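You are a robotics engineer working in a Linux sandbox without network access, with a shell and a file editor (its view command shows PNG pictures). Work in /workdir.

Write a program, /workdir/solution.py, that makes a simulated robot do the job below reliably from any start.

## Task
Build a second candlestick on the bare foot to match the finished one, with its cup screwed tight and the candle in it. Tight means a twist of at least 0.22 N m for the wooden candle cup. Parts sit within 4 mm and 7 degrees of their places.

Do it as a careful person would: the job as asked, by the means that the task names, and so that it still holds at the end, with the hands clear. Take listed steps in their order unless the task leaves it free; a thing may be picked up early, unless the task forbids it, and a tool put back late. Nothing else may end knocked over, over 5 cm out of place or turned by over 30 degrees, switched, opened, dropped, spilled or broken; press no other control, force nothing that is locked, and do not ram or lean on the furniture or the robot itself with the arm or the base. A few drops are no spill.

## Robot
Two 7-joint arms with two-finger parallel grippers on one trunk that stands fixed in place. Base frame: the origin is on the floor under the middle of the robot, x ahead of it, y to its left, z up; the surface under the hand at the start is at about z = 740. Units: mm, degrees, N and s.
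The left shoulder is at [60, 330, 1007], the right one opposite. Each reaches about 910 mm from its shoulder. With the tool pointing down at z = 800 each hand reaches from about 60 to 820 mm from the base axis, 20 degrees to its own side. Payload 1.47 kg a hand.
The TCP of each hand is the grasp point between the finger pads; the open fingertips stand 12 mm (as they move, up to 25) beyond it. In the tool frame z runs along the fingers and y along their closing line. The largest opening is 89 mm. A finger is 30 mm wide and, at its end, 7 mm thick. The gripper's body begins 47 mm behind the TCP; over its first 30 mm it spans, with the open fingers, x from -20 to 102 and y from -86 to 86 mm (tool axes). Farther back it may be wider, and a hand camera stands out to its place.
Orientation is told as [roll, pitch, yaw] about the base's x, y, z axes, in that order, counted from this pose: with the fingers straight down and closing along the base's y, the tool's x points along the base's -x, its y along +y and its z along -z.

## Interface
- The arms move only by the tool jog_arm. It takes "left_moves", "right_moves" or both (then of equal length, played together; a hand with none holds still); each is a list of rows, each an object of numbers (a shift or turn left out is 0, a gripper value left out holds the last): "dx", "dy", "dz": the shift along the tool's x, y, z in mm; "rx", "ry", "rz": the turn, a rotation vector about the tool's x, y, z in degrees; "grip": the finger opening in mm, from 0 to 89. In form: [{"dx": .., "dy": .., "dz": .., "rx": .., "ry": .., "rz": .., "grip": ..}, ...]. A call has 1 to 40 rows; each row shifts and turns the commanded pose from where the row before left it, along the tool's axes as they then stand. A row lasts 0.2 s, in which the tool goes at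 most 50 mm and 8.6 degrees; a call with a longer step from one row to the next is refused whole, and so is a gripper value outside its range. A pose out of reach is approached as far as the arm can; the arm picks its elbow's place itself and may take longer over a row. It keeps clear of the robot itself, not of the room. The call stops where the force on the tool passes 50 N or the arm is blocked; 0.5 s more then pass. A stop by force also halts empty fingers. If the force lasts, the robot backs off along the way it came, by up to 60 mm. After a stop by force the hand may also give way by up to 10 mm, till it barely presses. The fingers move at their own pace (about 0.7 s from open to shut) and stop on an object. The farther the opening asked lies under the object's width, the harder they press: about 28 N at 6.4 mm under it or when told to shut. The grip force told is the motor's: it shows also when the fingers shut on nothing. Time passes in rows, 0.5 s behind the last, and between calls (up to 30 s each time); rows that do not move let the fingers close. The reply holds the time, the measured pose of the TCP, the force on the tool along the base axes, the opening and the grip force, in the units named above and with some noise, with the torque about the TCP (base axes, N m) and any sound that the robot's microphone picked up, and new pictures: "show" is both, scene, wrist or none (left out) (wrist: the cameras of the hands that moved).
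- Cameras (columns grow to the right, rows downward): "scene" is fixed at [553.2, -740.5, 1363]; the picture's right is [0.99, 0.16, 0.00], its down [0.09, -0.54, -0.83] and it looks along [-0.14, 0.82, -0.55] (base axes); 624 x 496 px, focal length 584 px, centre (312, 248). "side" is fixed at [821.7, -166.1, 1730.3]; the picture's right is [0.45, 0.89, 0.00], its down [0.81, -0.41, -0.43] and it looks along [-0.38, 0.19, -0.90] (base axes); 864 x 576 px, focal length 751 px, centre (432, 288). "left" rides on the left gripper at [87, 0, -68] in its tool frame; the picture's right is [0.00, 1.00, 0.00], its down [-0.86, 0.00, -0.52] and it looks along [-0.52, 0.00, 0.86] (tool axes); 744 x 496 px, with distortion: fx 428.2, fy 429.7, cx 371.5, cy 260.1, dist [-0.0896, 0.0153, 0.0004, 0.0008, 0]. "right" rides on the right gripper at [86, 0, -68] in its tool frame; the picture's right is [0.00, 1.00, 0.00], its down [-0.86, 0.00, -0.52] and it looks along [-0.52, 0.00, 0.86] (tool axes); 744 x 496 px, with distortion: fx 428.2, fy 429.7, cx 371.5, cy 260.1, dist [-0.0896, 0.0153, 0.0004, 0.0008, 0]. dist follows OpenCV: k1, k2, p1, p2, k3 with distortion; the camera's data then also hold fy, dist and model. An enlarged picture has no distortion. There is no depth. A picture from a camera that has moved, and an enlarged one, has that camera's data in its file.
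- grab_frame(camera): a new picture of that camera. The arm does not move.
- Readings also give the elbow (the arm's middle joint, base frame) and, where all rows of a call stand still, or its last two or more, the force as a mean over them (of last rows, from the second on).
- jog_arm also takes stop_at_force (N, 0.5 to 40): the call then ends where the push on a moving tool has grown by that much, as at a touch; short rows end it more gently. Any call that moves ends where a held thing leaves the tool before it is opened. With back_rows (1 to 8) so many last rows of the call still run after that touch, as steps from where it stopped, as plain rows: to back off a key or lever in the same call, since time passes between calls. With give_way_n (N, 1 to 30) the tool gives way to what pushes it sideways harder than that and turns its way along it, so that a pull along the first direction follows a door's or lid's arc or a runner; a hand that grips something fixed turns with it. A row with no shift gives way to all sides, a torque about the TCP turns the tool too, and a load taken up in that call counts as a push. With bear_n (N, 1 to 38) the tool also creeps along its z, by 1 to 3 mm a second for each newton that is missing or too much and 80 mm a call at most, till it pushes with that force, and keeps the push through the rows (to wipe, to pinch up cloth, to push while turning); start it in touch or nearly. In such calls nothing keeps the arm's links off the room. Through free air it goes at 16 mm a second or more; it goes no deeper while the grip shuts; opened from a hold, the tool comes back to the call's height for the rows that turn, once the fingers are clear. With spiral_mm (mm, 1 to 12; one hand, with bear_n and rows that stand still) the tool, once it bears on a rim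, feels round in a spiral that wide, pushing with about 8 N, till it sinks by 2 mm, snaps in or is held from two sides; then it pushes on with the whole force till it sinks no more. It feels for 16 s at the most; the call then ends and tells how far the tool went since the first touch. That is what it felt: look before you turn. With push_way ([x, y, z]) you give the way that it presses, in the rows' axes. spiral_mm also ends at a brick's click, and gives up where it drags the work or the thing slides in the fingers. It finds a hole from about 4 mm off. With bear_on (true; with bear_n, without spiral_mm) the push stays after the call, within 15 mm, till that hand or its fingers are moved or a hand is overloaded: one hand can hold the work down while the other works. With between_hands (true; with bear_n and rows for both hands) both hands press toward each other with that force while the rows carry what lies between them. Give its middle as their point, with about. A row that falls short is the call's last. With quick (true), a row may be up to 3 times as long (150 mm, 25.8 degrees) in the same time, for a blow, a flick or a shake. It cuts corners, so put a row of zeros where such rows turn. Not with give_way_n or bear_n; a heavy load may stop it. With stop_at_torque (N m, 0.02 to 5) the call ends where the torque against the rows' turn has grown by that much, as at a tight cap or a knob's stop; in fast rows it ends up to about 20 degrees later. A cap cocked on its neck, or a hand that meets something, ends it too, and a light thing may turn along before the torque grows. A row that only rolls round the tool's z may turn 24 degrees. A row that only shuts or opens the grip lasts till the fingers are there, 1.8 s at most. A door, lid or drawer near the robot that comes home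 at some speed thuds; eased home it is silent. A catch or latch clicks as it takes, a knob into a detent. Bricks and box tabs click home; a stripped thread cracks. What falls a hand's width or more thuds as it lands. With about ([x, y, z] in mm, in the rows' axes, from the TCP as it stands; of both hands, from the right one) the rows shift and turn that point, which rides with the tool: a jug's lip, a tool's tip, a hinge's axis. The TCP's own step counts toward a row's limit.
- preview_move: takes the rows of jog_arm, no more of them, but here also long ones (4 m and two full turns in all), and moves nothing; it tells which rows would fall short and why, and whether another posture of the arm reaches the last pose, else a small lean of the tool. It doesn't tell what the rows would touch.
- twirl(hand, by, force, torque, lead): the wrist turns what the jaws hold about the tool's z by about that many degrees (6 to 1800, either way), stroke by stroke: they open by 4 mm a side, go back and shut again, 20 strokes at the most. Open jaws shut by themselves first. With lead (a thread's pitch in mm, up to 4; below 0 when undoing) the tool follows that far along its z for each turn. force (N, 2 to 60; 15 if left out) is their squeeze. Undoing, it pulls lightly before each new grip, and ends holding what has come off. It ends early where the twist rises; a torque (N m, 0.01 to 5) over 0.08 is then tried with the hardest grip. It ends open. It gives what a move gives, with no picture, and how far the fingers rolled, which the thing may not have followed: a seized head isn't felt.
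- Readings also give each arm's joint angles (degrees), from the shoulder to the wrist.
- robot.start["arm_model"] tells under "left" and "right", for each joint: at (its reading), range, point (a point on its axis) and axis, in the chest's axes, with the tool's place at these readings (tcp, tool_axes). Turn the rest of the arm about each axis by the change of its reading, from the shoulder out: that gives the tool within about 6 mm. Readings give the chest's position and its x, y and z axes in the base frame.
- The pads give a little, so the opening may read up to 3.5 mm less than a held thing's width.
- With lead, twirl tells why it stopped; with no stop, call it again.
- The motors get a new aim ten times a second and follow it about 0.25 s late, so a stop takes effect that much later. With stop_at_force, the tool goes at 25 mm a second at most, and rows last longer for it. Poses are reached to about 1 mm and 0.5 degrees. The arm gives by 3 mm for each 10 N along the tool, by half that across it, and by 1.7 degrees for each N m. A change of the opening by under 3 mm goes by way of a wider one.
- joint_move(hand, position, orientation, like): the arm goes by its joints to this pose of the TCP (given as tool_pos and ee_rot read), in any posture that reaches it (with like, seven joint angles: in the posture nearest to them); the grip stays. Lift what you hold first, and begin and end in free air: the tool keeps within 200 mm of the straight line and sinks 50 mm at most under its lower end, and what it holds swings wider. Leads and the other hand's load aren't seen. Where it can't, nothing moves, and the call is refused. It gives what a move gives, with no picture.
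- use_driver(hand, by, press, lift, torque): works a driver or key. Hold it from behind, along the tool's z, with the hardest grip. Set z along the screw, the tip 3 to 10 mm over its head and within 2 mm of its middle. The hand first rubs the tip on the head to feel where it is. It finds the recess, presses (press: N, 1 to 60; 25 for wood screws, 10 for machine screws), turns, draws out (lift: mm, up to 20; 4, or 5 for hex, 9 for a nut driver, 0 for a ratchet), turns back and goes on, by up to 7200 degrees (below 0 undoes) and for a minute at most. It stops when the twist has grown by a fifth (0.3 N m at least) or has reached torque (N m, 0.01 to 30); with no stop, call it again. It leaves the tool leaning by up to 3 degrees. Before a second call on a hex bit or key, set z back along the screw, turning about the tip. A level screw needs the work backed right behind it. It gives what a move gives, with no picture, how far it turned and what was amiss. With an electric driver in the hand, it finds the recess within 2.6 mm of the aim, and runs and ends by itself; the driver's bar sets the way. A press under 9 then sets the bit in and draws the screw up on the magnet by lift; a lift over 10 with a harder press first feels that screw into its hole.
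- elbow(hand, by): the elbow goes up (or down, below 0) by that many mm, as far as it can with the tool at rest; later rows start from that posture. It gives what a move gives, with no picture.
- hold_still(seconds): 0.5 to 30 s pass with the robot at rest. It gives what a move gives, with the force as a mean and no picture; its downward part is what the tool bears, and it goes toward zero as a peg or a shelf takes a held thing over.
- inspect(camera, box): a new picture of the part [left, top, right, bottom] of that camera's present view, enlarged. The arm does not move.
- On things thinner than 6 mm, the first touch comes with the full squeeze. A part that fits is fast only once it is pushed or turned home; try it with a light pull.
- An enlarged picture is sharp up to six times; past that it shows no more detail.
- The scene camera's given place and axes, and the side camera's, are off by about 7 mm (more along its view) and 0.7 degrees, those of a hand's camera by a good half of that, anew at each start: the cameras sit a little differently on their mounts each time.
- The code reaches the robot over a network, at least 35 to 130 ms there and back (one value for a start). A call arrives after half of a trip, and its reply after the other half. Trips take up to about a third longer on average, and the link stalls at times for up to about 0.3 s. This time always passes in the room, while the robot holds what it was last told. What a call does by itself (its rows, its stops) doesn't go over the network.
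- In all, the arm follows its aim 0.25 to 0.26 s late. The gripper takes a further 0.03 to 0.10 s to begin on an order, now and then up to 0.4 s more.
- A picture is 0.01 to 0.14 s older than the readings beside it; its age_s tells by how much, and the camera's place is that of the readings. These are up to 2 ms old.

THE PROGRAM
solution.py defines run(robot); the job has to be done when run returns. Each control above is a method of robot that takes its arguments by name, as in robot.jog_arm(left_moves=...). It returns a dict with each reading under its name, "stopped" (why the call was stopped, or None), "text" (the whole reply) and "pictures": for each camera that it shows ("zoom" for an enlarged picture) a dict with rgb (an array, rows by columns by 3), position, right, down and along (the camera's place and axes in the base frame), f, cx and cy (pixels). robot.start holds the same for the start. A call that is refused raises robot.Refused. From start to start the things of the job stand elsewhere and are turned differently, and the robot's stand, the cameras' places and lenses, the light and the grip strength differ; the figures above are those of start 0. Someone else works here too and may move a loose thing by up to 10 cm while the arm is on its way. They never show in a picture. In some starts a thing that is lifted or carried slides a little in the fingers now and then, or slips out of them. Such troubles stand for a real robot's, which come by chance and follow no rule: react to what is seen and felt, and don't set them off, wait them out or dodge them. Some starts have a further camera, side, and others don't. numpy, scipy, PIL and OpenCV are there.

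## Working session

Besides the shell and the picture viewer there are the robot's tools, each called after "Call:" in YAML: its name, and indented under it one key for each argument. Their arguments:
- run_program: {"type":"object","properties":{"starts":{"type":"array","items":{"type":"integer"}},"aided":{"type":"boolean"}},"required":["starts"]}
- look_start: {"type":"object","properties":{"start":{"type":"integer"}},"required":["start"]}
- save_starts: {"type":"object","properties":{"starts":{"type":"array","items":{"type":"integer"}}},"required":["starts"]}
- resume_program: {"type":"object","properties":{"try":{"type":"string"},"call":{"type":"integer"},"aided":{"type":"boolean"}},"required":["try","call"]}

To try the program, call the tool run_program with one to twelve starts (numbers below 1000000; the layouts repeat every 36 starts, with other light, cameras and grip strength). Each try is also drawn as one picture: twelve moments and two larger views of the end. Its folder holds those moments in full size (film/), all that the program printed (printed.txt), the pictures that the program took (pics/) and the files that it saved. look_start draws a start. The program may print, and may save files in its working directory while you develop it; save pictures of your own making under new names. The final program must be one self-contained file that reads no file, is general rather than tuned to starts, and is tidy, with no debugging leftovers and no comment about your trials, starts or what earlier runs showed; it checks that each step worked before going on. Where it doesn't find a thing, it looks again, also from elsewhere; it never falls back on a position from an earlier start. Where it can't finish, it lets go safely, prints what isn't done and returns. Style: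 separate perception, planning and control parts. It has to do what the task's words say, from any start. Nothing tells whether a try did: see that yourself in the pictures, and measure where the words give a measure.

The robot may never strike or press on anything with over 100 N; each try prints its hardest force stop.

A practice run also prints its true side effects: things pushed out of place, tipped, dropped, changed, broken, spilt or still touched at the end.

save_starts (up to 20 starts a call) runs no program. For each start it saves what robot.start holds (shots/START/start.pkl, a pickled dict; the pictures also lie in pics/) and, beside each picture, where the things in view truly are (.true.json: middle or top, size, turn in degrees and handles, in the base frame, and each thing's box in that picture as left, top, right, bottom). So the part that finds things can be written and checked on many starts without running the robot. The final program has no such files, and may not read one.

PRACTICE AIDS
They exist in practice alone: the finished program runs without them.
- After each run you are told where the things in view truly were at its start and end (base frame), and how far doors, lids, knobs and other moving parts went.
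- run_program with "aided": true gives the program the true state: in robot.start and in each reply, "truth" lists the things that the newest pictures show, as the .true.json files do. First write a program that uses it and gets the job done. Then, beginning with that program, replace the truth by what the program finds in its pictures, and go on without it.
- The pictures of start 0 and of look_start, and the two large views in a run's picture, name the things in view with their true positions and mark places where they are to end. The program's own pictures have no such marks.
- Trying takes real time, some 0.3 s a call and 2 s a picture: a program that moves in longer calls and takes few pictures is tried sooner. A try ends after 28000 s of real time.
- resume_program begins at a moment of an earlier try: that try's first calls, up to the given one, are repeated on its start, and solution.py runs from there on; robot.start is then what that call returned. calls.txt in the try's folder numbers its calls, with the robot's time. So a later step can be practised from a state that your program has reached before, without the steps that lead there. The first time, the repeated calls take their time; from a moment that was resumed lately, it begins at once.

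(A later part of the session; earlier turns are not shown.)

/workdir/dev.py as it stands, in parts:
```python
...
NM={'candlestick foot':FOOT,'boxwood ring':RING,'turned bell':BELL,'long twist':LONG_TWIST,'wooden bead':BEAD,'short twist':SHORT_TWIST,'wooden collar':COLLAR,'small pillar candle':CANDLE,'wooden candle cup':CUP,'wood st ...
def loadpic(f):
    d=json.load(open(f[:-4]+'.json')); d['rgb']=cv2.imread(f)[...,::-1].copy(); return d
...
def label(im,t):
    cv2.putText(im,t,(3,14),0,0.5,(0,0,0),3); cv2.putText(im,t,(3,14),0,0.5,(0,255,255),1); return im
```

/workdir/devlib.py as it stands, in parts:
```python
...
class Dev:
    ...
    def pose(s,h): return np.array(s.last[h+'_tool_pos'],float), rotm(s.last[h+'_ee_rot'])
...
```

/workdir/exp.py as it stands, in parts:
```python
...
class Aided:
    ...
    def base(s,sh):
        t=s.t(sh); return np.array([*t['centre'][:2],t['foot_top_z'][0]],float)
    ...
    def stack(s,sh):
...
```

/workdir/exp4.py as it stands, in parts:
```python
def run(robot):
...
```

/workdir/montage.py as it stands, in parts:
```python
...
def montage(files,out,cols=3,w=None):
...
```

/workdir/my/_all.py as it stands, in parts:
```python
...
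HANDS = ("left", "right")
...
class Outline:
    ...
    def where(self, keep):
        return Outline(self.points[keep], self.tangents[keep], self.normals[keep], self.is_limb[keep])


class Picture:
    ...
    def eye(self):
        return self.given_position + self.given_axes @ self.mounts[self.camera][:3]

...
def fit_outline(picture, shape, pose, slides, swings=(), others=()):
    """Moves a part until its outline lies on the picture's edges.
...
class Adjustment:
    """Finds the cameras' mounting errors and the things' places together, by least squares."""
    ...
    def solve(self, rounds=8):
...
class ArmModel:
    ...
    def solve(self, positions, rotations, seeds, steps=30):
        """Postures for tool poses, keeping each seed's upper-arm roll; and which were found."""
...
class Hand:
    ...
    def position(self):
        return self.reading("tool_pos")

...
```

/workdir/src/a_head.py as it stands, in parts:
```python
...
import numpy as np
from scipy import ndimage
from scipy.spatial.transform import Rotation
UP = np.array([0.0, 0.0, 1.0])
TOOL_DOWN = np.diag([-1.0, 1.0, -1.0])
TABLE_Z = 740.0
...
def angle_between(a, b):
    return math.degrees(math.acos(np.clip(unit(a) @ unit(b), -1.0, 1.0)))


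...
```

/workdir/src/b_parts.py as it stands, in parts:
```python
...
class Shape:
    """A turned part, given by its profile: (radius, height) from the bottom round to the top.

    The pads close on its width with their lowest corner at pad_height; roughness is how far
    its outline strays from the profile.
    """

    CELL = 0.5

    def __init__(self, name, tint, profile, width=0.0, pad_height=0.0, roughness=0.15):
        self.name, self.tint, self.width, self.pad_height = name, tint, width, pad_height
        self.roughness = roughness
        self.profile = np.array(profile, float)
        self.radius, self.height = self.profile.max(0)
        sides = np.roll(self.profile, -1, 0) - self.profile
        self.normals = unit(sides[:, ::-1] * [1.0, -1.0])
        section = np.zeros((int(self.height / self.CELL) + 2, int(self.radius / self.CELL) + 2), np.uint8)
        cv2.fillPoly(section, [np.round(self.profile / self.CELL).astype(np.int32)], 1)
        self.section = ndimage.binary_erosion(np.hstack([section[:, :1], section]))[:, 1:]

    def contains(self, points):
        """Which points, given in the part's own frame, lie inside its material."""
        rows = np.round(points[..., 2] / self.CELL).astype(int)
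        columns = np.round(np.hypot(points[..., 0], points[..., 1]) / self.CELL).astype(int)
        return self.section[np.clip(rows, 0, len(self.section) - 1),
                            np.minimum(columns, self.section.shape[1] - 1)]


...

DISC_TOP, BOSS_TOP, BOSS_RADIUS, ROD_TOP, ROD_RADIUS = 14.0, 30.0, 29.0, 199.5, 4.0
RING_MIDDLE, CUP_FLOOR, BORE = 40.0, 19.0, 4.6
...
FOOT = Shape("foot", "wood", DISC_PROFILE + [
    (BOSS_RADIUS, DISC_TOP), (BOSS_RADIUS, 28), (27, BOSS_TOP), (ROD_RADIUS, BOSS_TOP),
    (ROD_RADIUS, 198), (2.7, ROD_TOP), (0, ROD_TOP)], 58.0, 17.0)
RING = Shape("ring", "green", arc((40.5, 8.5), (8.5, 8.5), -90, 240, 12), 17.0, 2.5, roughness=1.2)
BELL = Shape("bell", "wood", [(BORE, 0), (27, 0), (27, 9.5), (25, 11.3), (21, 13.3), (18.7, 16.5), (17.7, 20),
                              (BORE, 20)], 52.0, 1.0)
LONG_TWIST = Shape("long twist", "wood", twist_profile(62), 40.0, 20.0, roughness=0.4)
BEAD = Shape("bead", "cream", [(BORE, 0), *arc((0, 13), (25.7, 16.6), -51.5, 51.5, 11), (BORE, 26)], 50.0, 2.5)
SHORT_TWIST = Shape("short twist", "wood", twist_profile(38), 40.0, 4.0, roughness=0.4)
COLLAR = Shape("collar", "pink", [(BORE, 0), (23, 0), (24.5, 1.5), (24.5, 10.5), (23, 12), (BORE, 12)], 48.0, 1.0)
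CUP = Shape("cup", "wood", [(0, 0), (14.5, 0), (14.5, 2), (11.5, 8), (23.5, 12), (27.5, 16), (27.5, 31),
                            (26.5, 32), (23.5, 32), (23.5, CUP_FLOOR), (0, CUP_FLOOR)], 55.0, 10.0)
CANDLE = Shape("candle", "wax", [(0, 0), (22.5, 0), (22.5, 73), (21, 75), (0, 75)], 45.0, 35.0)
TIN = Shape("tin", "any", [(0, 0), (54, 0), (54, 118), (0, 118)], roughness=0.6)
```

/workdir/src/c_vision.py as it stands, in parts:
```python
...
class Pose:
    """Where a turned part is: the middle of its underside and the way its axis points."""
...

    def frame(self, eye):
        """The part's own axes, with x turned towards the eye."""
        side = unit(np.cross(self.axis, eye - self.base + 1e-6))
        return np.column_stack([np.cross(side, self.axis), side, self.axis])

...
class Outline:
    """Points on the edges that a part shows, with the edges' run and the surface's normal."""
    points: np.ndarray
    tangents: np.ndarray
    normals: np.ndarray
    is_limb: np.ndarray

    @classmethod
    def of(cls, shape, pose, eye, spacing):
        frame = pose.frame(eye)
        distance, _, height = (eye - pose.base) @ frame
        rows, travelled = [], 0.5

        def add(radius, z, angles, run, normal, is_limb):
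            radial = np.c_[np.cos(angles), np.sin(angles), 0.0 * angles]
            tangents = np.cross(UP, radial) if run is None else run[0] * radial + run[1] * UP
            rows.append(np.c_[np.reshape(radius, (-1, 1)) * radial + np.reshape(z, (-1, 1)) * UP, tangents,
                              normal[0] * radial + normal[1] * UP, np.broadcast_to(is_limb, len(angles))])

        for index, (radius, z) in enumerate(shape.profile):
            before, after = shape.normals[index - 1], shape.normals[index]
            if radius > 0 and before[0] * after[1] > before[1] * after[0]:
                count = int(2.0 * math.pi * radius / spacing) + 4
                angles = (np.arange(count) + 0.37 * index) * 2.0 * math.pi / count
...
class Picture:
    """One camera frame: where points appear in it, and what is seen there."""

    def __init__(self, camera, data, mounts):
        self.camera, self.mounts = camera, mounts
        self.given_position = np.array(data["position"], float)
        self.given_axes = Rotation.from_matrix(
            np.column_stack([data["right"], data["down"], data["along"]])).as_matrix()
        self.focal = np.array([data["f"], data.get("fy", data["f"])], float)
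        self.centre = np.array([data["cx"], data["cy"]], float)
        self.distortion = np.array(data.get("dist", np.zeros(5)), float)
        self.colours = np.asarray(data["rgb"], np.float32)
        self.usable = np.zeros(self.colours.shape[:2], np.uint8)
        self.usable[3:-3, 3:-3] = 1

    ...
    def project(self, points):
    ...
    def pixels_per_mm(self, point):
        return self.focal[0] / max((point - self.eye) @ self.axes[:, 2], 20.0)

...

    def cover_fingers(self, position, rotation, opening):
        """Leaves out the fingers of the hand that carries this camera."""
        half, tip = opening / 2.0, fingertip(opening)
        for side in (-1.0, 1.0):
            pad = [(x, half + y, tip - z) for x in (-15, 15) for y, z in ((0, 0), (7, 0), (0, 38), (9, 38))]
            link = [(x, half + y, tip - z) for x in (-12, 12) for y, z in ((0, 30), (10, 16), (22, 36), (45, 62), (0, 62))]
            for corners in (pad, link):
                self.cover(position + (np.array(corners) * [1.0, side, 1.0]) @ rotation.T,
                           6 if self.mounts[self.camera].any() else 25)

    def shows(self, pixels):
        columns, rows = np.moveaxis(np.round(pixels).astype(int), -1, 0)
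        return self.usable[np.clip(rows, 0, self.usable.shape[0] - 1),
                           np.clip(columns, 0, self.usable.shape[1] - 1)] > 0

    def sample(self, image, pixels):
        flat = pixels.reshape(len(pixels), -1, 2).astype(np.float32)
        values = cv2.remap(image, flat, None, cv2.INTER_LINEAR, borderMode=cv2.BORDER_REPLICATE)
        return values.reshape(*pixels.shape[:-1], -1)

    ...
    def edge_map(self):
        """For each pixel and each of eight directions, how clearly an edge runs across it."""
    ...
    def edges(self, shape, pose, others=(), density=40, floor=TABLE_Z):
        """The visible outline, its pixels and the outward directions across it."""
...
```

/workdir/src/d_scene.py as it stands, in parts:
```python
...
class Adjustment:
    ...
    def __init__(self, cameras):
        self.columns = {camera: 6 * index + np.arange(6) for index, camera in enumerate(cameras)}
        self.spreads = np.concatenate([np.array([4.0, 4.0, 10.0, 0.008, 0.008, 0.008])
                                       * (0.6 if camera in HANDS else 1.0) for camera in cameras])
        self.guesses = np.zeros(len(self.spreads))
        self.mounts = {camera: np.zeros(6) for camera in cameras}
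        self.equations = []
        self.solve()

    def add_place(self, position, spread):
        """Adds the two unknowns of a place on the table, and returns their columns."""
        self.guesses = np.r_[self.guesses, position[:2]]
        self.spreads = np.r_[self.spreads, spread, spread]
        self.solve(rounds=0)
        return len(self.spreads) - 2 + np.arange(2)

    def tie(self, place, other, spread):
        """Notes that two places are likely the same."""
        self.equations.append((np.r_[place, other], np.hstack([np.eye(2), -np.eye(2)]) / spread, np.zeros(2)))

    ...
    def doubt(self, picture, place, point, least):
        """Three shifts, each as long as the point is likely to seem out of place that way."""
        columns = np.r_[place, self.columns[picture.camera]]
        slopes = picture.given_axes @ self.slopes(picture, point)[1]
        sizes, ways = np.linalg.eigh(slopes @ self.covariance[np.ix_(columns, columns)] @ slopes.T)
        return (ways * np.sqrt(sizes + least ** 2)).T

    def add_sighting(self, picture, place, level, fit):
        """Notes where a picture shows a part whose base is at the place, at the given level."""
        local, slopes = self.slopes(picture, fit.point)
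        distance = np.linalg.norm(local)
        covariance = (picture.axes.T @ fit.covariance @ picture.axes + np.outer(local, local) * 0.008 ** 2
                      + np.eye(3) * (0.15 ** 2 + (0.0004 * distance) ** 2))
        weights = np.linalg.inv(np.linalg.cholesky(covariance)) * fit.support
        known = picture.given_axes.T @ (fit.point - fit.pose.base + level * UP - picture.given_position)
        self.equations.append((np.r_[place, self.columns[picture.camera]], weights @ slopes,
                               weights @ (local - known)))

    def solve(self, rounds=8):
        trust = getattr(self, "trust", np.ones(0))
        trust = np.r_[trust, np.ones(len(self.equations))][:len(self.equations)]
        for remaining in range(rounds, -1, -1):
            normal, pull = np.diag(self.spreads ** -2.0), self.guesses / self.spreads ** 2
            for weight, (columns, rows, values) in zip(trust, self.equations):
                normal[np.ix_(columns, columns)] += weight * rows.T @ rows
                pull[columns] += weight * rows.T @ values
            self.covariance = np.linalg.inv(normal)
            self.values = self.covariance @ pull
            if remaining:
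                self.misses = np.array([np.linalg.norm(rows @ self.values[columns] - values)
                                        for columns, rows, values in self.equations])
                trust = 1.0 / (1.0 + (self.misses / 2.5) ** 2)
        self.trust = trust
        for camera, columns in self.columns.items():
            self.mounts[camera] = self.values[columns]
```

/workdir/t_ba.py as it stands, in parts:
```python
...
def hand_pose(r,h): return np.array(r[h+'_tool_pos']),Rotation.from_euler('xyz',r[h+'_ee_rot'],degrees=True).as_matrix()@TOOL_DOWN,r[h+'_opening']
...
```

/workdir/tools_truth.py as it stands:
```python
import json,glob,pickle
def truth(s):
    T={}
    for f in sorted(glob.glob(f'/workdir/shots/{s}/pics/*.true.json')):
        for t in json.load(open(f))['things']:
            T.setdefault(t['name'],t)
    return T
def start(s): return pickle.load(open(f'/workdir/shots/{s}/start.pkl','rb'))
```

```bash
cd /workdir && cat > t_res4.py <<'E'
from t_ba import *
for s in sys.argv[1:]:
  out,V,places=pickle.load(open(f'my/ba_{s}.pkl','rb'))
  out=[o for o in out if o['cam'] in HANDS]
  L={(tag,list(r['pictures'])[0]):r for tag,r in pickle.load(open(f'runs/{s}/log.pkl','rb'))}
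  for hyp in ('none','tool','tool+off','tool+off+picrot','tool+off+rot'):
    keys={}; eqs=[]; prior={}
    for o in out:
        c,rows,val=o['eq']; W=-rows[:,2:5]; l=o['local']; ex={}
        if 'tool' in hyp:
            p,R,_=hand_pose(L[o['tag'],o['cam']],o['cam']); val=val+W@o['A'].T@(p+R@[86.5,0,-67.8]-o['p0'])
        for i in range(3):
            if 'off' in hyp: ex[(o['cam'],i)]=(-o['A'][i],0.4)
            if '+rot' in hyp: ex[(o['cam'],'r',i)]=(np.cross(l,o['A'][i]),0.002)
            if 'picrot' in hyp: ex[(o['cam'],o['tag'],i)]=(np.cross(np.eye(3)[i],l),0.002)
        for k in ex: keys.setdefault(k,len(V)+len(keys)); prior[keys[k]]=ex[k][1]
        eqs.append((np.r_[c,[keys[k] for k in ex]].astype(int),np.column_stack([rows]+[W@v[0] for v in ex.values()]),val))
    A=Adjustment(('left','right','scene','side')); A.guesses=np.r_[np.zeros(24),V[24:],np.zeros(len(keys))]; A.spreads=np.r_[A.spreads,np.full(len(V)-24,30),[prior[i] for i in sorted(prior)]]; A.equations=eqs; A.solve(15)
    E=np.array([A.values[c]-k[1:] for k,c in places.items()])
    print(s[4:],hyp.ljust(16),'miss',np.percentile(A.misses,[50,90]),'mean',np.median(E,0),'sd',E.std(0),(A.values[len(V):]*np.where(np.array([prior[i] for i in sorted(prior)])<.1,57,1)) if len(keys)<15 else '')
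E
python3 t_res4.py 019_start12 018_start32 018_start1 018_start19
```

```text
start12 none             miss [0.81 1.58] mean [-1.3   0.31] sd [0.44 0.29] []
start12 tool             miss [0.9  1.84] mean [-0.6   0.44] sd [0.35 0.26] []
start12 tool+off         miss [0.66 1.38] mean [-0.59  0.41] sd [0.39 0.23] [ 0.04 -0.23  0.58 -0.04  0.23  0.38]
start12 tool+off+picrot  miss [0.49 1.12] mean [-0.68  0.25] sd [0.49 0.21] 
start12 tool+off+rot     miss [0.58 1.39] mean [0.25 0.71] sd [0.32 0.28] [-0.16 -0.01 -0.08 -0.09  0.24  0.08  0.16  0.01  0.08 -0.09  0.24  0.03]
start32 none             miss [1.61 3.29] mean [-0.58 -0.2 ] sd [0.36 0.28] []
start32 tool             miss [1.63 3.37] mean [-0.12 -0.1 ] sd [0.27 0.24] []
start32 tool+off         miss [1.64 3.02] mean [-0.06 -0.09] sd [0.32 0.24] [-0.2  -0.14 -0.13  0.19  0.14 -0.08]
start32 tool+off+picrot  miss [1.14 2.7 ] mean [-0.2  -0.12] sd [0.27 0.28] 
start32 tool+off+rot     miss [1.47 3.07] mean [-0.33 -0.09] sd [0.28 0.25] [ 0.03  0.    0.08  0.08  0.13 -0.04 -0.03  0.04 -0.08  0.   -0.16 -0.02]
start1 none             miss [1.54 2.98] mean [-0.59 -0.14] sd [0.24 0.43] []
start1 tool             miss [1.42 3.02] mean [-0.48  0.46] sd [0.25 0.41] []
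start1 tool+off         miss [1.42 2.92] mean [-0.46  0.49] sd [0.24 0.44] [-0.15  0.01  0.25  0.15 -0.01  0.14]
start1 tool+off+picrot  miss [0.84 1.91] mean [-0.27  0.08] sd [0.26 0.38] 
start1 tool+off+rot     miss [1.14 2.66] mean [-0.07  0.13] sd [0.24 0.43] [-0.08 -0.08 -0.01 -0.07 -0.18  0.01  0.08 -0.06  0.01 -0.06  0.16  0.06]
start19 none             miss [1.42 2.96] mean [-0.27  0.45] sd [0.28 0.91] []
start19 tool             miss [1.22 3.04] mean [-0.26 -0.04] sd [0.32 0.89] []
start19 tool+off         miss [1.19 2.86] mean [-0.22 -0.04] sd [0.33 0.9 ] [ 0.05  0.    0.15 -0.05 -0.    0.25]
start19 tool+off+picrot  miss [0.86 2.02] mean [-0.13  0.07] sd [0.34 0.99] 
start19 tool+off+rot     miss [1.06 2.84] mean [ 0.08 -0.  ] sd [0.37 0.9 ] [ 0.05  0.01 -0.15 -0.06 -0.02  0.04 -0.05 -0.01  0.15 -0.05  0.18  0.  ]
```

```bash
cd /workdir && python3 - <<'E'
s=open('src/b_parts.py').read()
s=s.replace('''    its outline strays from the profile.
''','''    its outline strays from the profile; tilts are those at which it can lie when it has fallen.
''')
s=s.replace("pad_height=0.0, roughness=0.15):","pad_height=0.0, roughness=0.15, tilts=()):")
s=s.replace("        self.roughness = roughness\n","        self.roughness, self.tilts = roughness, tilts\n")
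s=s.replace("(BORE, 20)], 52.0, 1.0)","(BORE, 20)], 52.0, 1.0, tilts=(90, 180))")
s=s.replace("40.0, 20.0, roughness=0.4)","40.0, 20.0, roughness=0.4, tilts=(90,))").replace("40.0, 4.0, roughness=0.4)","40.0, 4.0, roughness=0.4, tilts=(90,))")
s=s.replace("50.0, 2.5)","50.0, 2.5,\n             tilts=(90,))").replace("48.0, 1.0)","48.0, 1.0, tilts=(90,))").replace("55.0, 10.0)","55.0, 10.0,\n            tilts=(51, 90, 180))").replace("45.0, 35.0)","45.0, 35.0, tilts=(90,))")
s+='''
COLUMN = (BELL, LONG_TWIST, BEAD, SHORT_TWIST, COLLAR, CUP)
PARTS = (RING, *COLUMN, CANDLE)
SEATS = dict(zip(COLUMN, itertools.accumulate((part.height for part in COLUMN), initial=BOSS_TOP)))
SEATS.update({RING: DISC_TOP, CANDLE: SEATS[CUP] + CUP_FLOOR})


def candlestick(name, parts):
    """The foot with the given parts of its column on it, as one shape."""
    profile = [tuple(point) for point in FOOT.profile if point[0] > BORE]
    for part in parts:
        if part is not RING:
            profile += [(r, z + SEATS[part]) for r, z in part.profile if r > BORE]
    top = profile[-1][1]
    rod = [(ROD_RADIUS, top), *FOOT.profile[-3:]] if top < ROD_TOP else [(0, top)]
    return Shape(name, "any", [(0, 0), *profile, *rod], FOOT.width, FOOT.pad_height, roughness=0.25)


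FINISHED = candlestick("finished candlestick", PARTS)


'''
open('src/b_parts.py','w').write(s)
s=open('src/c_vision.py').read()
s=s.replace('''    def frame(self, eye):''','''    @classmethod
    def resting(cls, shape, spot, tilt=0.0, heading=0.0):
        """A part on the table with its middle over a spot and its axis tilted to a heading."""
        tilt, heading = math.radians(tilt), math.radians(heading)
        axis = np.array([math.sin(tilt) * math.cos(heading), math.sin(tilt) * math.sin(heading), math.cos(tilt)])
        lowest = np.min(shape.profile @ [-math.sin(tilt), math.cos(tilt)])
        return cls(np.r_[spot[:2] - axis[:2] * shape.height / 2.0, TABLE_Z - lowest], axis)

    def frame(self, eye):''')
s=s.replace('''    def __init__(self, camera, data, mounts):
        self.camera, self.mounts = camera, mounts
        self.given_position = np.array(data["position"], float)
''','''    def __init__(self, camera, data, mounts):
        self.camera, self.mounts = camera, mounts
        self.given_position = np.array(data["position"], float)
''')
s=s.replace('''    def cover_fingers(self, position, rotation, opening):
        """Leaves out the fingers of the hand that carries this camera."""
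''','''    def ride_on(self, position, rotation, opening):
        """Ties the camera to the pose of its hand, and leaves out the fingers."""
        self.given_position = position + rotation @ CAMERA_ON_HAND
''')
s=s.replace("6 if self.mounts[self.camera].any() else 25)","6 if self.mounts[self.camera].any() else 20)")
open('src/c_vision.py','w').write(s)
s=open('src/a_head.py').read()
s=s.replace('HANDS =','CAMERA_ON_HAND = np.array([86.5, 0.0, -68.0])\nHANDS =')
open('src/a_head.py','w').write(s)
E
sed -i 's/cover_fingers/ride_on/' t_ba.py
cp src/d_scene.py my/d_adjust.py
cat >> src/d_scene.py <<'E'
class Search:
    """Finds things on the table in a set of pictures taken from above."""

    PITCH = 3.0
    CORNER = np.array([120.0, -660.0])
    CELLS = (360, 440)

    def __init__(self, pictures):
        self.pictures = pictures
        self.grid = self.CORNER + self.PITCH * np.moveaxis(np.indices(self.CELLS), 0, -1)
        points = np.dstack([self.grid, np.full(self.CELLS, TABLE_Z + 3.0)])
        middle = np.linalg.norm(self.grid - (580.0, 0.0), axis=2) < 260.0
        self.table_tones, layers = [], []
        for picture in pictures:
            pixels = picture.project(points)
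            tones, shown = np.log(picture.sample(picture.colours, pixels) + 4.0), picture.shows(pixels)
            known = tones[shown & middle] if (shown & middle).any() else tones.reshape(-1, 3)
            self.table_tones.append(np.median(known[known.sum(1) >= np.median(known.sum(1))], 0))
            layers.append(np.where(shown[..., None], tones - self.table_tones[-1], np.inf))
        counts = np.isfinite(layers).sum(0, keepdims=True)
        mosaic = np.take_along_axis(np.sort(layers, 0), counts // 2, 0)[0]
        mosaic[counts[0] == 0] = -3.0
        bare = (np.ptp(mosaic, axis=2) < 0.17) & (np.abs(mosaic.mean(2)) < 0.5)
        labels, _ = ndimage.label(ndimage.binary_opening(bare, iterations=4))
        top = labels == np.argmax(np.bincount(labels[middle], weights=labels[middle] > 0))
        self.table = cv2.convexHull(self.grid[top].astype(np.float32))[:, 0]
        on_table = np.zeros(self.CELLS, np.uint8)
        cv2.fillConvexPoly(on_table, np.round((self.table - self.CORNER) / self.PITCH).astype(np.int32)[:, ::-1], 1)
        coded = np.clip(200.0 + 100.0 * mosaic * on_table[..., None], 0, 255).astype(np.uint8)
        difference = coded - cv2.medianBlur(coded, 61).astype(float)
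        oddness = np.hypot(difference.mean(2) / 25.0, np.ptp(difference, axis=2) / 7.0)
        self.oddness = np.tanh(oddness) * ndimage.binary_erosion(on_table, iterations=2)

    def spots(self, shape, count, taken):
        """The likeliest spots for a thing of this size, away from the taken (spot, radius)."""
        reach = int(shape.radius / self.PITCH)
        disc = cv2.getStructuringElement(cv2.MORPH_ELLIPSE, (2 * reach + 1,) * 2).astype(float)
        oddness = self.oddness.copy()
        for spot, radius in taken:
            oddness[np.linalg.norm(self.grid - spot[:2], axis=2) < radius + 6.0] = 0.0
        merit = cv2.filter2D(oddness, -1, disc / disc.sum())
        for _ in range(count):
            cell = np.unravel_index(np.argmax(merit), self.CELLS)
            if merit[cell] > 0.1:
                yield self.grid[cell]
            merit[np.linalg.norm(self.grid - self.grid[cell], axis=2) < max(shape.radius, 35.0)] = 0.0

    def match(self, shape, pose, play):
        """Slides a pose over the table to where the edges fit best; gives it with its merit."""
        steps = np.arange(-20.0, 21.0, 1.25)
        shifts = np.stack(np.meshgrid(steps, steps, indexing="ij"), -1)
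        merits, weights = 0.0, 0.4
        for picture in self.pictures:
            if not picture.shows(picture.project(pose.base)):
                continue
            outline, pixels, across, visible = picture.edges(shape, pose)
            if visible < 0.5:
                continue
            slopes = np.stack([picture.project(outline.points + way) - pixels for way in np.eye(3)[:2]])
            moved = np.round(pixels + np.tensordot(shifts, slopes, 1)).astype(int)
            moved = np.clip(moved, 0, np.array(picture.usable.shape[::-1]) - 1)
            way = np.round(np.arctan2(across[:, 1], across[:, 0]) * 8.0 / math.pi).astype(int) % 8
            merit = picture.edge_map[moved[..., 1], moved[..., 0], way].mean(-1, dtype=np.float32)
            weight = visible * min(1.0, picture.pixels_per_mm(pose.base) / 0.8) ** 2
            merit = ndimage.maximum_filter(merit, 2 * round(play / 1.25) + 1)
            merits, weights = merits + weight * ndimage.gaussian_filter(merit, play / 2.5), weights + weight
        merits = merits / weights + np.zeros(shifts.shape[:2])
        best = np.unravel_index(np.argmax(merits), merits.shape)
        return Pose(pose.base + np.r_[shifts[best], 0.0], pose.axis), merits[best]

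    def tone(self, shape, pose):
        """How much lighter, redder and bluer than the table the thing is (log ratios)."""
        angles = np.arange(12) * math.pi / 6.0
        circle = np.c_[np.cos(angles), np.sin(angles), 0.0 * angles] @ pose.frame(np.zeros(3)).T
        wide = shape.profile[shape.profile[:, 0] > 0.9 * shape.radius, 1]
        points = pose.base + circle * 0.75 * shape.radius + pose.axis * (wide.min() + 3 * wide.max()) / 4.0
        tones = [np.zeros((0, 3))]
        for picture, table_tone in zip(self.pictures, self.table_tones):
            pixels = picture.project(points)
            tones.append((np.log(picture.sample(picture.colours, pixels) + 4.0) - table_tone)[picture.shows(pixels)])
        tones = np.vstack(tones)
        if not len(tones):
            return np.zeros(3)
        return np.median(np.c_[tones.mean(1), tones[:, 0] - tones[:, 1], tones[:, 2] - tones[:, 1]], 0)


E
cat >> dev.py <<'E'
def hand_pose(r,h): return np.array(r[h+'_tool_pos']),Rotation.from_euler('xyz',r[h+'_ee_rot'],degrees=True).as_matrix()@TOOL_DOWN,r[h+'_opening']
def survey_data(run):
    """list of (camera,data,hand pose) and truth dict"""
    s=int(run.split('start')[1]); T=truth(s%36); out=[]
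    if os.path.exists(f'runs/{run}/log.pkl'):
        for tag,r in pickle.load(open(f'runs/{run}/log.pkl','rb')):
            if tag.startswith(('survey','parked')):
                cam,d=list(r['pictures'].items())[0]; out.append((cam,d,hand_pose(r,cam) if cam in HANDS else None))
                for t in r['truth']: T[t['name']]=t
    else:
        for f in sorted(glob.glob(f'runs/{run}/pics/*.png')):
            if '/000_' in f: continue
            cam=f[:-4].split('_')[-1]; d=loadpic(f); hp=None
            if cam in HANDS:
                R=np.column_stack([d['right'],d['down'],d['along']])@np.array([[0,1,0],[-.857,0,-.515],[-.515,0,.857]]); hp=(np.array(d['position'])-R@CAMERA_ON_HAND,R,88.6)
            out.append((cam,d,hp))
    return out,T
def pictures(data,mounts):
    P=[]
    for cam,d,hp in data:
        p=Picture(cam,d,mounts); P.append(p)
        if hp: p.ride_on(*hp)
    return P
RUNS=[f'017_start{s}' for s in (2,9,15,17,20,22,31,34)]+[f'018_start{s}' for s in (1,12,19,32)]
E
cat > t_search.py <<'E'
from dev import *
from multiprocessing import Pool
def work(run):
    data,T=survey_data(run); A=Adjustment(('left','right','scene','side')); P=pictures(data,A.mounts); t0=time.time(); S=Search(P); t1=time.time()
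    im=cv2.cvtColor((S.oddness*255).astype('u1'),cv2.COLOR_GRAY2BGR); cv2.polylines(im,[((S.table-S.CORNER)/3)[:,::-1].astype('i4')],True,(0,255,0))
    rows=[]
    for n,t in [*T.items()]+[(x,None) for x in ('finished candlestick','wood stain tin') if x not in T]:
        sh=NM.get(n,FINISHED); C=[S.match(sh,Pose.resting(sh,sp),6.) for sp in S.spots(sh,14 if sh.radius<40 else 5,[])]
        C.sort(key=lambda c:-c[1])
        d=[np.linalg.norm(c[0].base[:2]-t['centre'][:2]) for c in C] if t else [0]+[99]*(len(C)-1)
        k=int(np.argmin(d)); wrong=[c for c,e in zip(C,d) if np.linalg.norm(c[0].base-C[k][0].base)>15][0]
        rows.append((sh.name,d[k],C[k][1],wrong[1],*S.tone(sh,C[k][0])))
    print(run,round(t1-t0,1),round(time.time()-t1,1))
    return label(im,run),rows
if __name__=='__main__':
    R=Pool(2).map(work,RUNS); montage([r[0] for r in R],'my/odd.png',4,440)
    for n in sorted({x[0] for r in R for x in r[1]}):
        X=np.array([x[1:] for r in R for x in r[1] if x[0]==n]); print(n.ljust(12)[:12],'dmax %.1f'%X[:,0].max(),'merit',X[:,1].min().round(2),X[:,1].max().round(2),'wrong',X[:,2].max().round(2),'margin',(X[:,1]-X[:,2]).min().round(2),'tone',X[:,3:].min(0),X[:,3:].max(0))
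E
time OMP_NUM_THREADS=1 python3 t_search.py
```

```text
017_start15 0.7 10.7
017_start17 0.9 11.0
017_start20 0.7 11.3
017_start22 0.5 10.4
018_start1 0.5 12.1
018_start12 1.0 9.3
017_start2 0.7 9.0
017_start9 0.6 13.5
017_start31 0.7 11.4
017_start34 0.6 11.1
018_start19 0.6 11.6
018_start32 0.7 10.2
bead         dmax 278.8 merit 0.38 0.86 wrong 0.87 margin -0.4 tone [-0.94  0.09 -0.1 ] [-0.15  0.33  0.17]
bell         dmax 153.3 merit 0.45 0.85 wrong 0.63 margin -0.16 tone [-1.11  0.06 -0.12] [-0.67  0.1  -0.08]
candle       dmax 190.5 merit 0.31 0.66 wrong 0.71 margin -0.41 tone [-1.05  0.03 -0.09] [-0.16  0.27  0.1 ]
collar       dmax 3.8 merit 0.73 0.86 wrong 0.87 margin -0.07 tone [-0.34  0.32  0.16] [-0.13  0.37  0.2 ]
cup          dmax 6.7 merit 0.82 0.9 wrong 0.69 margin 0.16 tone [-1.05  0.08 -0.09] [-0.87  0.1  -0.07]
finished can dmax 4.5 merit 0.46 0.76 wrong 0.39 margin 0.08 tone [-1.25 -0.19 -0.29] [-0.97  0.04 -0.11]
foot         dmax 4.2 merit 0.72 0.81 wrong 0.58 margin 0.16 tone [-0.86  0.09 -0.1 ] [-0.56  0.1  -0.08]
long twist   dmax 269.4 merit 0.32 0.88 wrong 0.67 margin -0.29 tone [-1.07  0.09 -0.11] [-0.63  0.11 -0.08]
ring         dmax 229.6 merit 0.5 0.87 wrong 0.67 margin -0.11 tone [-1.19 -0.36 -0.47] [-0.95  0.04 -0.1 ]
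short twist  dmax 188.6 merit 0.34 0.87 wrong 0.76 margin -0.33 tone [-1.1   0.07 -0.12] [-0.58  0.11 -0.08]
tin          dmax 4.0 merit 0.3 0.7 wrong 0.39 margin 0.02 tone [-0.99 -0.09 -0.05] [-0.23  0.07  0.2 ]
real	1m13.122s
user	2m18.927s
sys	0m2.506s
```

View /workdir/my/odd.png

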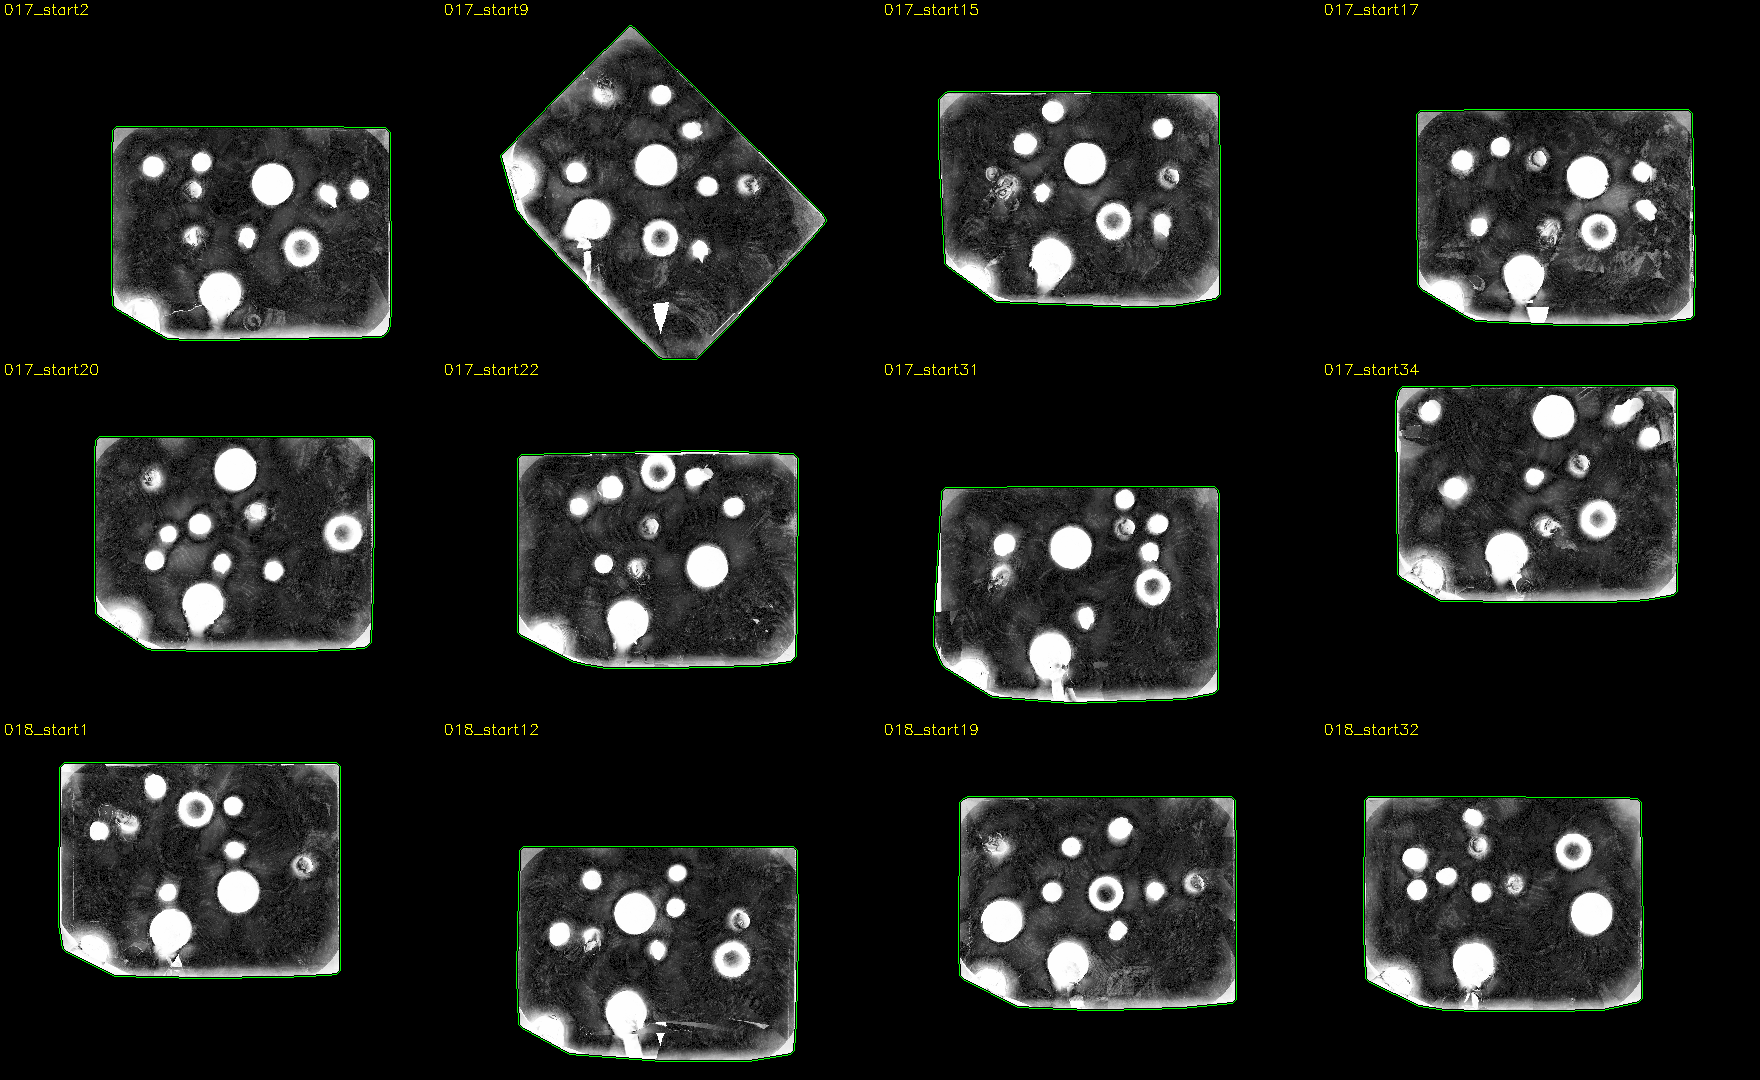

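```bash
cd /workdir
python3 - <<'E'
s=open('src/d_scene.py').read()
s=s.replace('''        self.equations = []
        self.solve()
''','''        self.equations = []
        self.solve()
''')
s=s.replace('''        self.solve(rounds=0)
''','''        self.values = np.r_[self.values, position[:2]]
        self.covariance = linalg.block_diag(self.covariance, np.eye(2) * spread ** 2)
''')
s=s.replace('''    def add_sighting(self, picture, place, level, fit):
        """Notes where a picture shows a part whose base is at the place, at the given level."""
''','''    def add_sighting(self, picture, place, offset, fit):
        """Notes where a picture shows the point that lies at an offset from a place."""
''')
s=s.replace("(fit.point - fit.pose.base + level * UP - picture.given_position)","(offset - picture.given_position)")
a=s.index('    def solve(self'); b=s.index('        for camera, columns in self.columns.items()')
s=s[:a]+'''    def solve(self):
        """Solves again and again, each time trusting the equations that fit badly less."""
        trust = np.ones(len(self.equations))
        for _ in range(10):
            normal, pull = np.diag(self.spreads ** -2.0), self.guesses / self.spreads ** 2
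            for weight, (columns, rows, values) in zip(trust, self.equations):
                normal[np.ix_(columns, columns)] += weight * rows.T @ rows
                pull[columns] += weight * rows.T @ values
            self.covariance = np.linalg.inv(normal)
            self.values = self.covariance @ pull
            trust = [1.0 / (1.0 + np.sum((rows @ self.values[columns] - values) ** 2) / 4.0)
                     for columns, rows, values in self.equations]
'''+s[b:]
s=s.replace('''        coded = np.clip(200.0 + 100.0 * mosaic * on_table[..., None], 0, 255).astype(np.uint8)
''','''        mosaic[on_table == 0] = np.median(mosaic[top], 0)
        coded = np.clip(200.0 + 100.0 * mosaic, 0, 255).astype(np.uint8)
''')
s=s.replace("def match(self, shape, pose, play):","def match(self, shape, pose, play, others=()):").replace("picture.edges(shape, pose)\n","picture.edges(shape, pose, others)\n")
s=s.rstrip('\n')+'''

    def has_tint(self, shape, pose):
        return all(low <= value <= high for value, (low, high) in zip(self.tone(shape, pose), TINTS[shape.tint]))

    def find(self, shapes, known, play):
        """Poses for as many of the shapes as can be found beside the known (shape, pose).

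        Large things are looked for first; a part not found standing is looked for lying.
        """
        found = {}
        small = [shape for shape in shapes if shape.radius < 35.0]
        rounds = [([shape], False) for shape in shapes if shape not in small]
        for group, fallen in rounds + [(small, False), (small, True)]:
            group = [shape for shape in group if shape not in found]
            present = [*known, *found.items()]
            trials = []
            for spot in self.spots(group[0], 2 * len(group) + 3, present) if group else ():
                for shape in group:
                    for tilt, heading in shape.fallen_ways() if fallen else [(0.0, 0.0)]:
                        pose, merit = self.match(shape, Pose.resting(shape, spot, tilt, heading), play)
                        if merit > shape.least_merit and self.has_tint(shape, pose):
                            trials.append((merit, shape, pose))
            for merit, shape, pose in sorted(trials, key=lambda trial: -trial[0]):
                if shape not in found and all(
                        np.linalg.norm((pose.middle(shape) - its_pose.middle(other))[:2])
                        > max(shape.radius, other.radius) + 5.0 for other, its_pose in [*known, *found.items()]):
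                    found[shape] = pose
                    self.merits[shape] = merit
        return found


@dataclass
class Thing:
    """Something that rests on the table; its place is that of its middle."""
    shape: Shape
    place: np.ndarray
    tilt: float = 0.0
    heading: float = 0.0


class Scene:
    """What is known of the table and the things on it, kept up to date from pictures."""

    def __init__(self, cameras):
        self.adjustment = Adjustment(cameras)
        self.things = {}
        self.built = []
        self.stick = FOOT
        self.table = None

    def pose(self, name):
        thing = self.things[name]
        return Pose.resting(thing.shape, self.adjustment.values[thing.place], thing.tilt, thing.heading)

    def seat(self, part):
        return Pose(self.pose(FOOT.name).base + SEATS[part] * UP)

    def solids(self, without=()):
        """(shape, pose) of all that stands on the table."""
        solids = [(thing.shape, self.pose(name)) for name, thing in self.things.items() if name not in without]
        return solids + [(RING, self.seat(RING))] * (RING in self.built and RING.name not in without)

    def put(self, shape, pose, spread=4.0):
        """Notes a thing at a new place, or at its old one after it may have been nudged."""
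        old, middle = self.things.get(shape.name), pose.middle(shape)
        place = self.adjustment.add_place(middle, 4.0)
        if old and np.linalg.norm(self.adjustment.values[old.place] - middle[:2]) < 2.0 * spread:
            self.adjustment.tie(place, old.place, spread)
        tilt = min((0.0, *shape.tilts), key=lambda tilt: abs(tilt - angle_between(pose.axis, UP)))
        self.things[shape.name] = Thing(shape, place, tilt, math.degrees(math.atan2(pose.axis[1], pose.axis[0])))

    def add_to_stick(self, part):
        self.built.append(part)
        self.things.pop(part.name, None)
        self.stick = self.things[FOOT.name].shape = candlestick(FOOT.name, self.built)

    def sight(self, picture, name, least=0.7):
        """Fits a thing where it is expected, and notes the sighting if it is a good one."""
        thing, pose = self.things[name], self.pose(name)
        slides = self.adjustment.doubt(picture, thing.place, pose.middle(thing.shape), least)
        swings = [0.06 * UP] * (thing.tilt % 180.0 > 0)
        fit = fit_outline(picture, thing.shape, pose, slides, swings, self.solids([name]))
        if fit.support > 0.5 and fit.visible > 0.3:
            offset = fit.point - fit.pose.middle(thing.shape) + pose.middle(thing.shape)[2] * UP
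            self.adjustment.add_sighting(picture, thing.place, offset, fit)
            if swings:
                thing.heading = math.degrees(math.atan2(fit.pose.axis[1], fit.pose.axis[0]))
        return fit

    def survey(self, pictures, held=()):
        """Finds everything anew; the first time twice, as the cameras are then not yet adjusted."""
        for play in (2.5,) if self.things else (6.0, 2.5):
            search = Search(pictures)
            loose = [part for part in PARTS if part not in self.built and part not in held]
            found = search.find([FINISHED, self.stick, TIN, *loose], [], play)
            if self.table is None:
                self.adjustment.equations.clear()
                self.things.clear()
            for part in loose:
                if part not in found:
                    self.things.pop(part.name, None)
            for shape, pose in found.items():
                self.put(shape, pose)
            for picture, shape in itertools.product(pictures, found):
                if shape is not TIN and picture.shows(picture.project(self.pose(shape.name).base)):
                    self.sight(picture, shape.name)
            self.adjustment.solve()
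        if self.table is None:
            self.table = search.table
        self.search = search
        return found


'''
s=s.replace('''        for spot, radius in taken:
            oddness[np.linalg.norm(self.grid - spot[:2], axis=2) < radius + 6.0] = 0.0
''','''        for other, pose in taken:
            oddness[np.linalg.norm(self.grid - pose.middle(other)[:2], axis=2) < other.radius + 10.0] = 0.0
''').replace("away from the taken (spot, radius).","away from those already taken.")
s=s.replace("        self.pictures = pictures\n","        self.pictures = pictures\n        self.merits = {}\n")
open('src/d_scene.py','w').write(s)
s=open('src/b_parts.py').read()
s=s.replace('''    def contains(''','''    def fallen_ways(self):
        """(tilt, heading) of the ways in which it may lie."""
        return [(tilt, heading) for tilt in self.tilts
                for heading in range(0, 1 if tilt == 180 else 360 if 180 in self.tilts else 180, 15)]

    def contains(''')
s=s.replace("        self.roughness, self.tilts = roughness, tilts\n","        self.roughness, self.tilts = roughness, tilts\n        self.least_merit = 0.25\n")
s=s.replace("DISC_TOP, BOSS_TOP,",'''ANY = (-9.0, 9.0)
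TINTS = {  # ranges of how much lighter, redder and bluer than the table a thing is
    "wood": ((-2.0, -0.4), (-0.02, 0.2), ANY),
    "green": (ANY, (-9.0, -0.12), ANY),
    "pink": (ANY, (0.22, 9.0), ANY),
    "cream": ((-0.4, 9.0), (-0.1, 0.2), ANY),
    "wax": ((-0.4, 9.0), (-0.1, 0.2), ANY),
    "any": (ANY, ANY, ANY),
}
DISC_TOP, BOSS_TOP,''',1)
open('src/b_parts.py','w').write(s)
E
sed -i 's/from scipy import ndimage/from scipy import linalg, ndimage/' src/a_head.py
cat > t_search.py <<'E'
from dev import *
from multiprocessing import Pool
def work(run):
    data,T=survey_data(run); S=Scene(('left','right','scene','side')); P=pictures(data,S.adjustment.mounts); t0=time.time(); F=S.survey(P); t1=time.time()
    rows=[]; E=[]
    for n in [*NM,'finished candlestick']:
        sh=NM.get(n,FINISHED); t=T.get(n)
        if sh not in F: print(run,'MISSING',n); continue
        p=S.pose(sh.name); e=p.base[:2]-t['centre'][:2] if t else np.zeros(2)
        if sh not in (TIN,FINISHED): E.append(e)
        wrong=max([S.search.match(sh,Pose.resting(sh,q.base),2.5)[1] for o,q in F.items() if o is not sh and (o.tint==sh.tint or o.radius>50<sh.radius)]+[0])
        rows.append((sh.name,np.linalg.norm(e),S.search.merits[sh],wrong,*S.search.tone(sh,p)))
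    print(run,round(t1-t0,1),np.mean(E,0),np.std(E,0))
    return rows
if __name__=='__main__':
    R=Pool(2).map(work,sys.argv[1:] or RUNS)
    for n in sorted({x[0] for r in R for x in r}):
        X=np.array([x[1:] for r in R for x in r if x[0]==n]); print(n.ljust(12)[:12],'dmax %.1f'%X[:,0].max(),'merit',X[:,1].min().round(2),X[:,1].max().round(2),'wrong',X[:,2].max().round(2),'margin',(X[:,1]-X[:,2]).min().round(2),'tone',X[:,3:].min(0),X[:,3:].max(0))
E
time OMP_NUM_THREADS=1 python3 t_search.py
```

```text
017_start2 45.0 [0.02 0.29] [0.43 0.38]
017_start9 62.3 [1.44 0.18] [0.53 0.39]
017_start31 51.8 [0.28 0.08] [0.34 0.39]
017_start34 53.2 [-0.18  1.14] [0.43 0.55]
018_start1 59.4 [-0.74  0.53] [0.24 0.49]
018_start12 50.9 [-1.11  0.3 ] [0.29 0.25]
017_start15 51.9 [-1.44 -0.35] [0.38 0.47]
017_start17 53.3 [-0.71  1.37] [0.38 0.49]
017_start20 59.0 [-0.08  0.22] [0.41 0.46]
017_start22 58.5 [ 0.52 -0.95] [0.67 0.4 ]
018_start19 60.0 [-0.3   0.11] [0.53 0.28]
018_start32 56.8 [-0.26 -0.3 ] [0.33 0.33]
bead         dmax 2.5 merit 0.76 0.83 wrong 0.0 margin 0.76 tone [-0.08 -0.03  0.  ] [ 0.09 -0.01  0.03]
bell         dmax 1.7 merit 0.79 0.89 wrong 0.62 margin 0.17 tone [-0.94  0.09 -0.12] [-0.67  0.11 -0.08]
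candle       dmax 1.8 merit 0.66 0.82 wrong 0.0 margin 0.66 tone [-0.11  0.04 -0.06] [ 0.05  0.06 -0.02]
collar       dmax 2.0 merit 0.84 0.91 wrong 0.0 margin 0.84 tone [-0.34  0.33  0.16] [-0.13  0.37  0.2 ]
cup          dmax 1.7 merit 0.87 0.91 wrong 0.62 margin 0.26 tone [-1.21  0.08 -0.11] [-0.94  0.11 -0.06]
finished can dmax 2.0 merit 0.46 0.81 wrong 0.41 margin 0.06 tone [-1.38 -0.22 -0.34] [-1.18  0.   -0.17]
foot         dmax 1.5 merit 0.79 0.84 wrong 0.63 margin 0.18 tone [-0.85  0.09 -0.1 ] [-0.57  0.1  -0.08]
long twist   dmax 1.9 merit 0.84 0.91 wrong 0.62 margin 0.26 tone [-1.01  0.09 -0.11] [-0.62  0.11 -0.09]
ring         dmax 2.1 merit 0.83 0.89 wrong 0.0 margin 0.83 tone [-1.18 -0.38 -0.52] [-0.98 -0.33 -0.4 ]
short twist  dmax 2.1 merit 0.84 0.89 wrong 0.69 margin 0.18 tone [-0.81  0.09 -0.1 ] [-0.57  0.11 -0.09]
tin          dmax 6.2 merit 0.31 0.72 wrong 0.37 margin 0.0 tone [-0.91 -0.08  0.12] [-0.1  -0.03  0.2 ]
real	5m59.990s
user	11m24.760s
sys	0m2.739s
```

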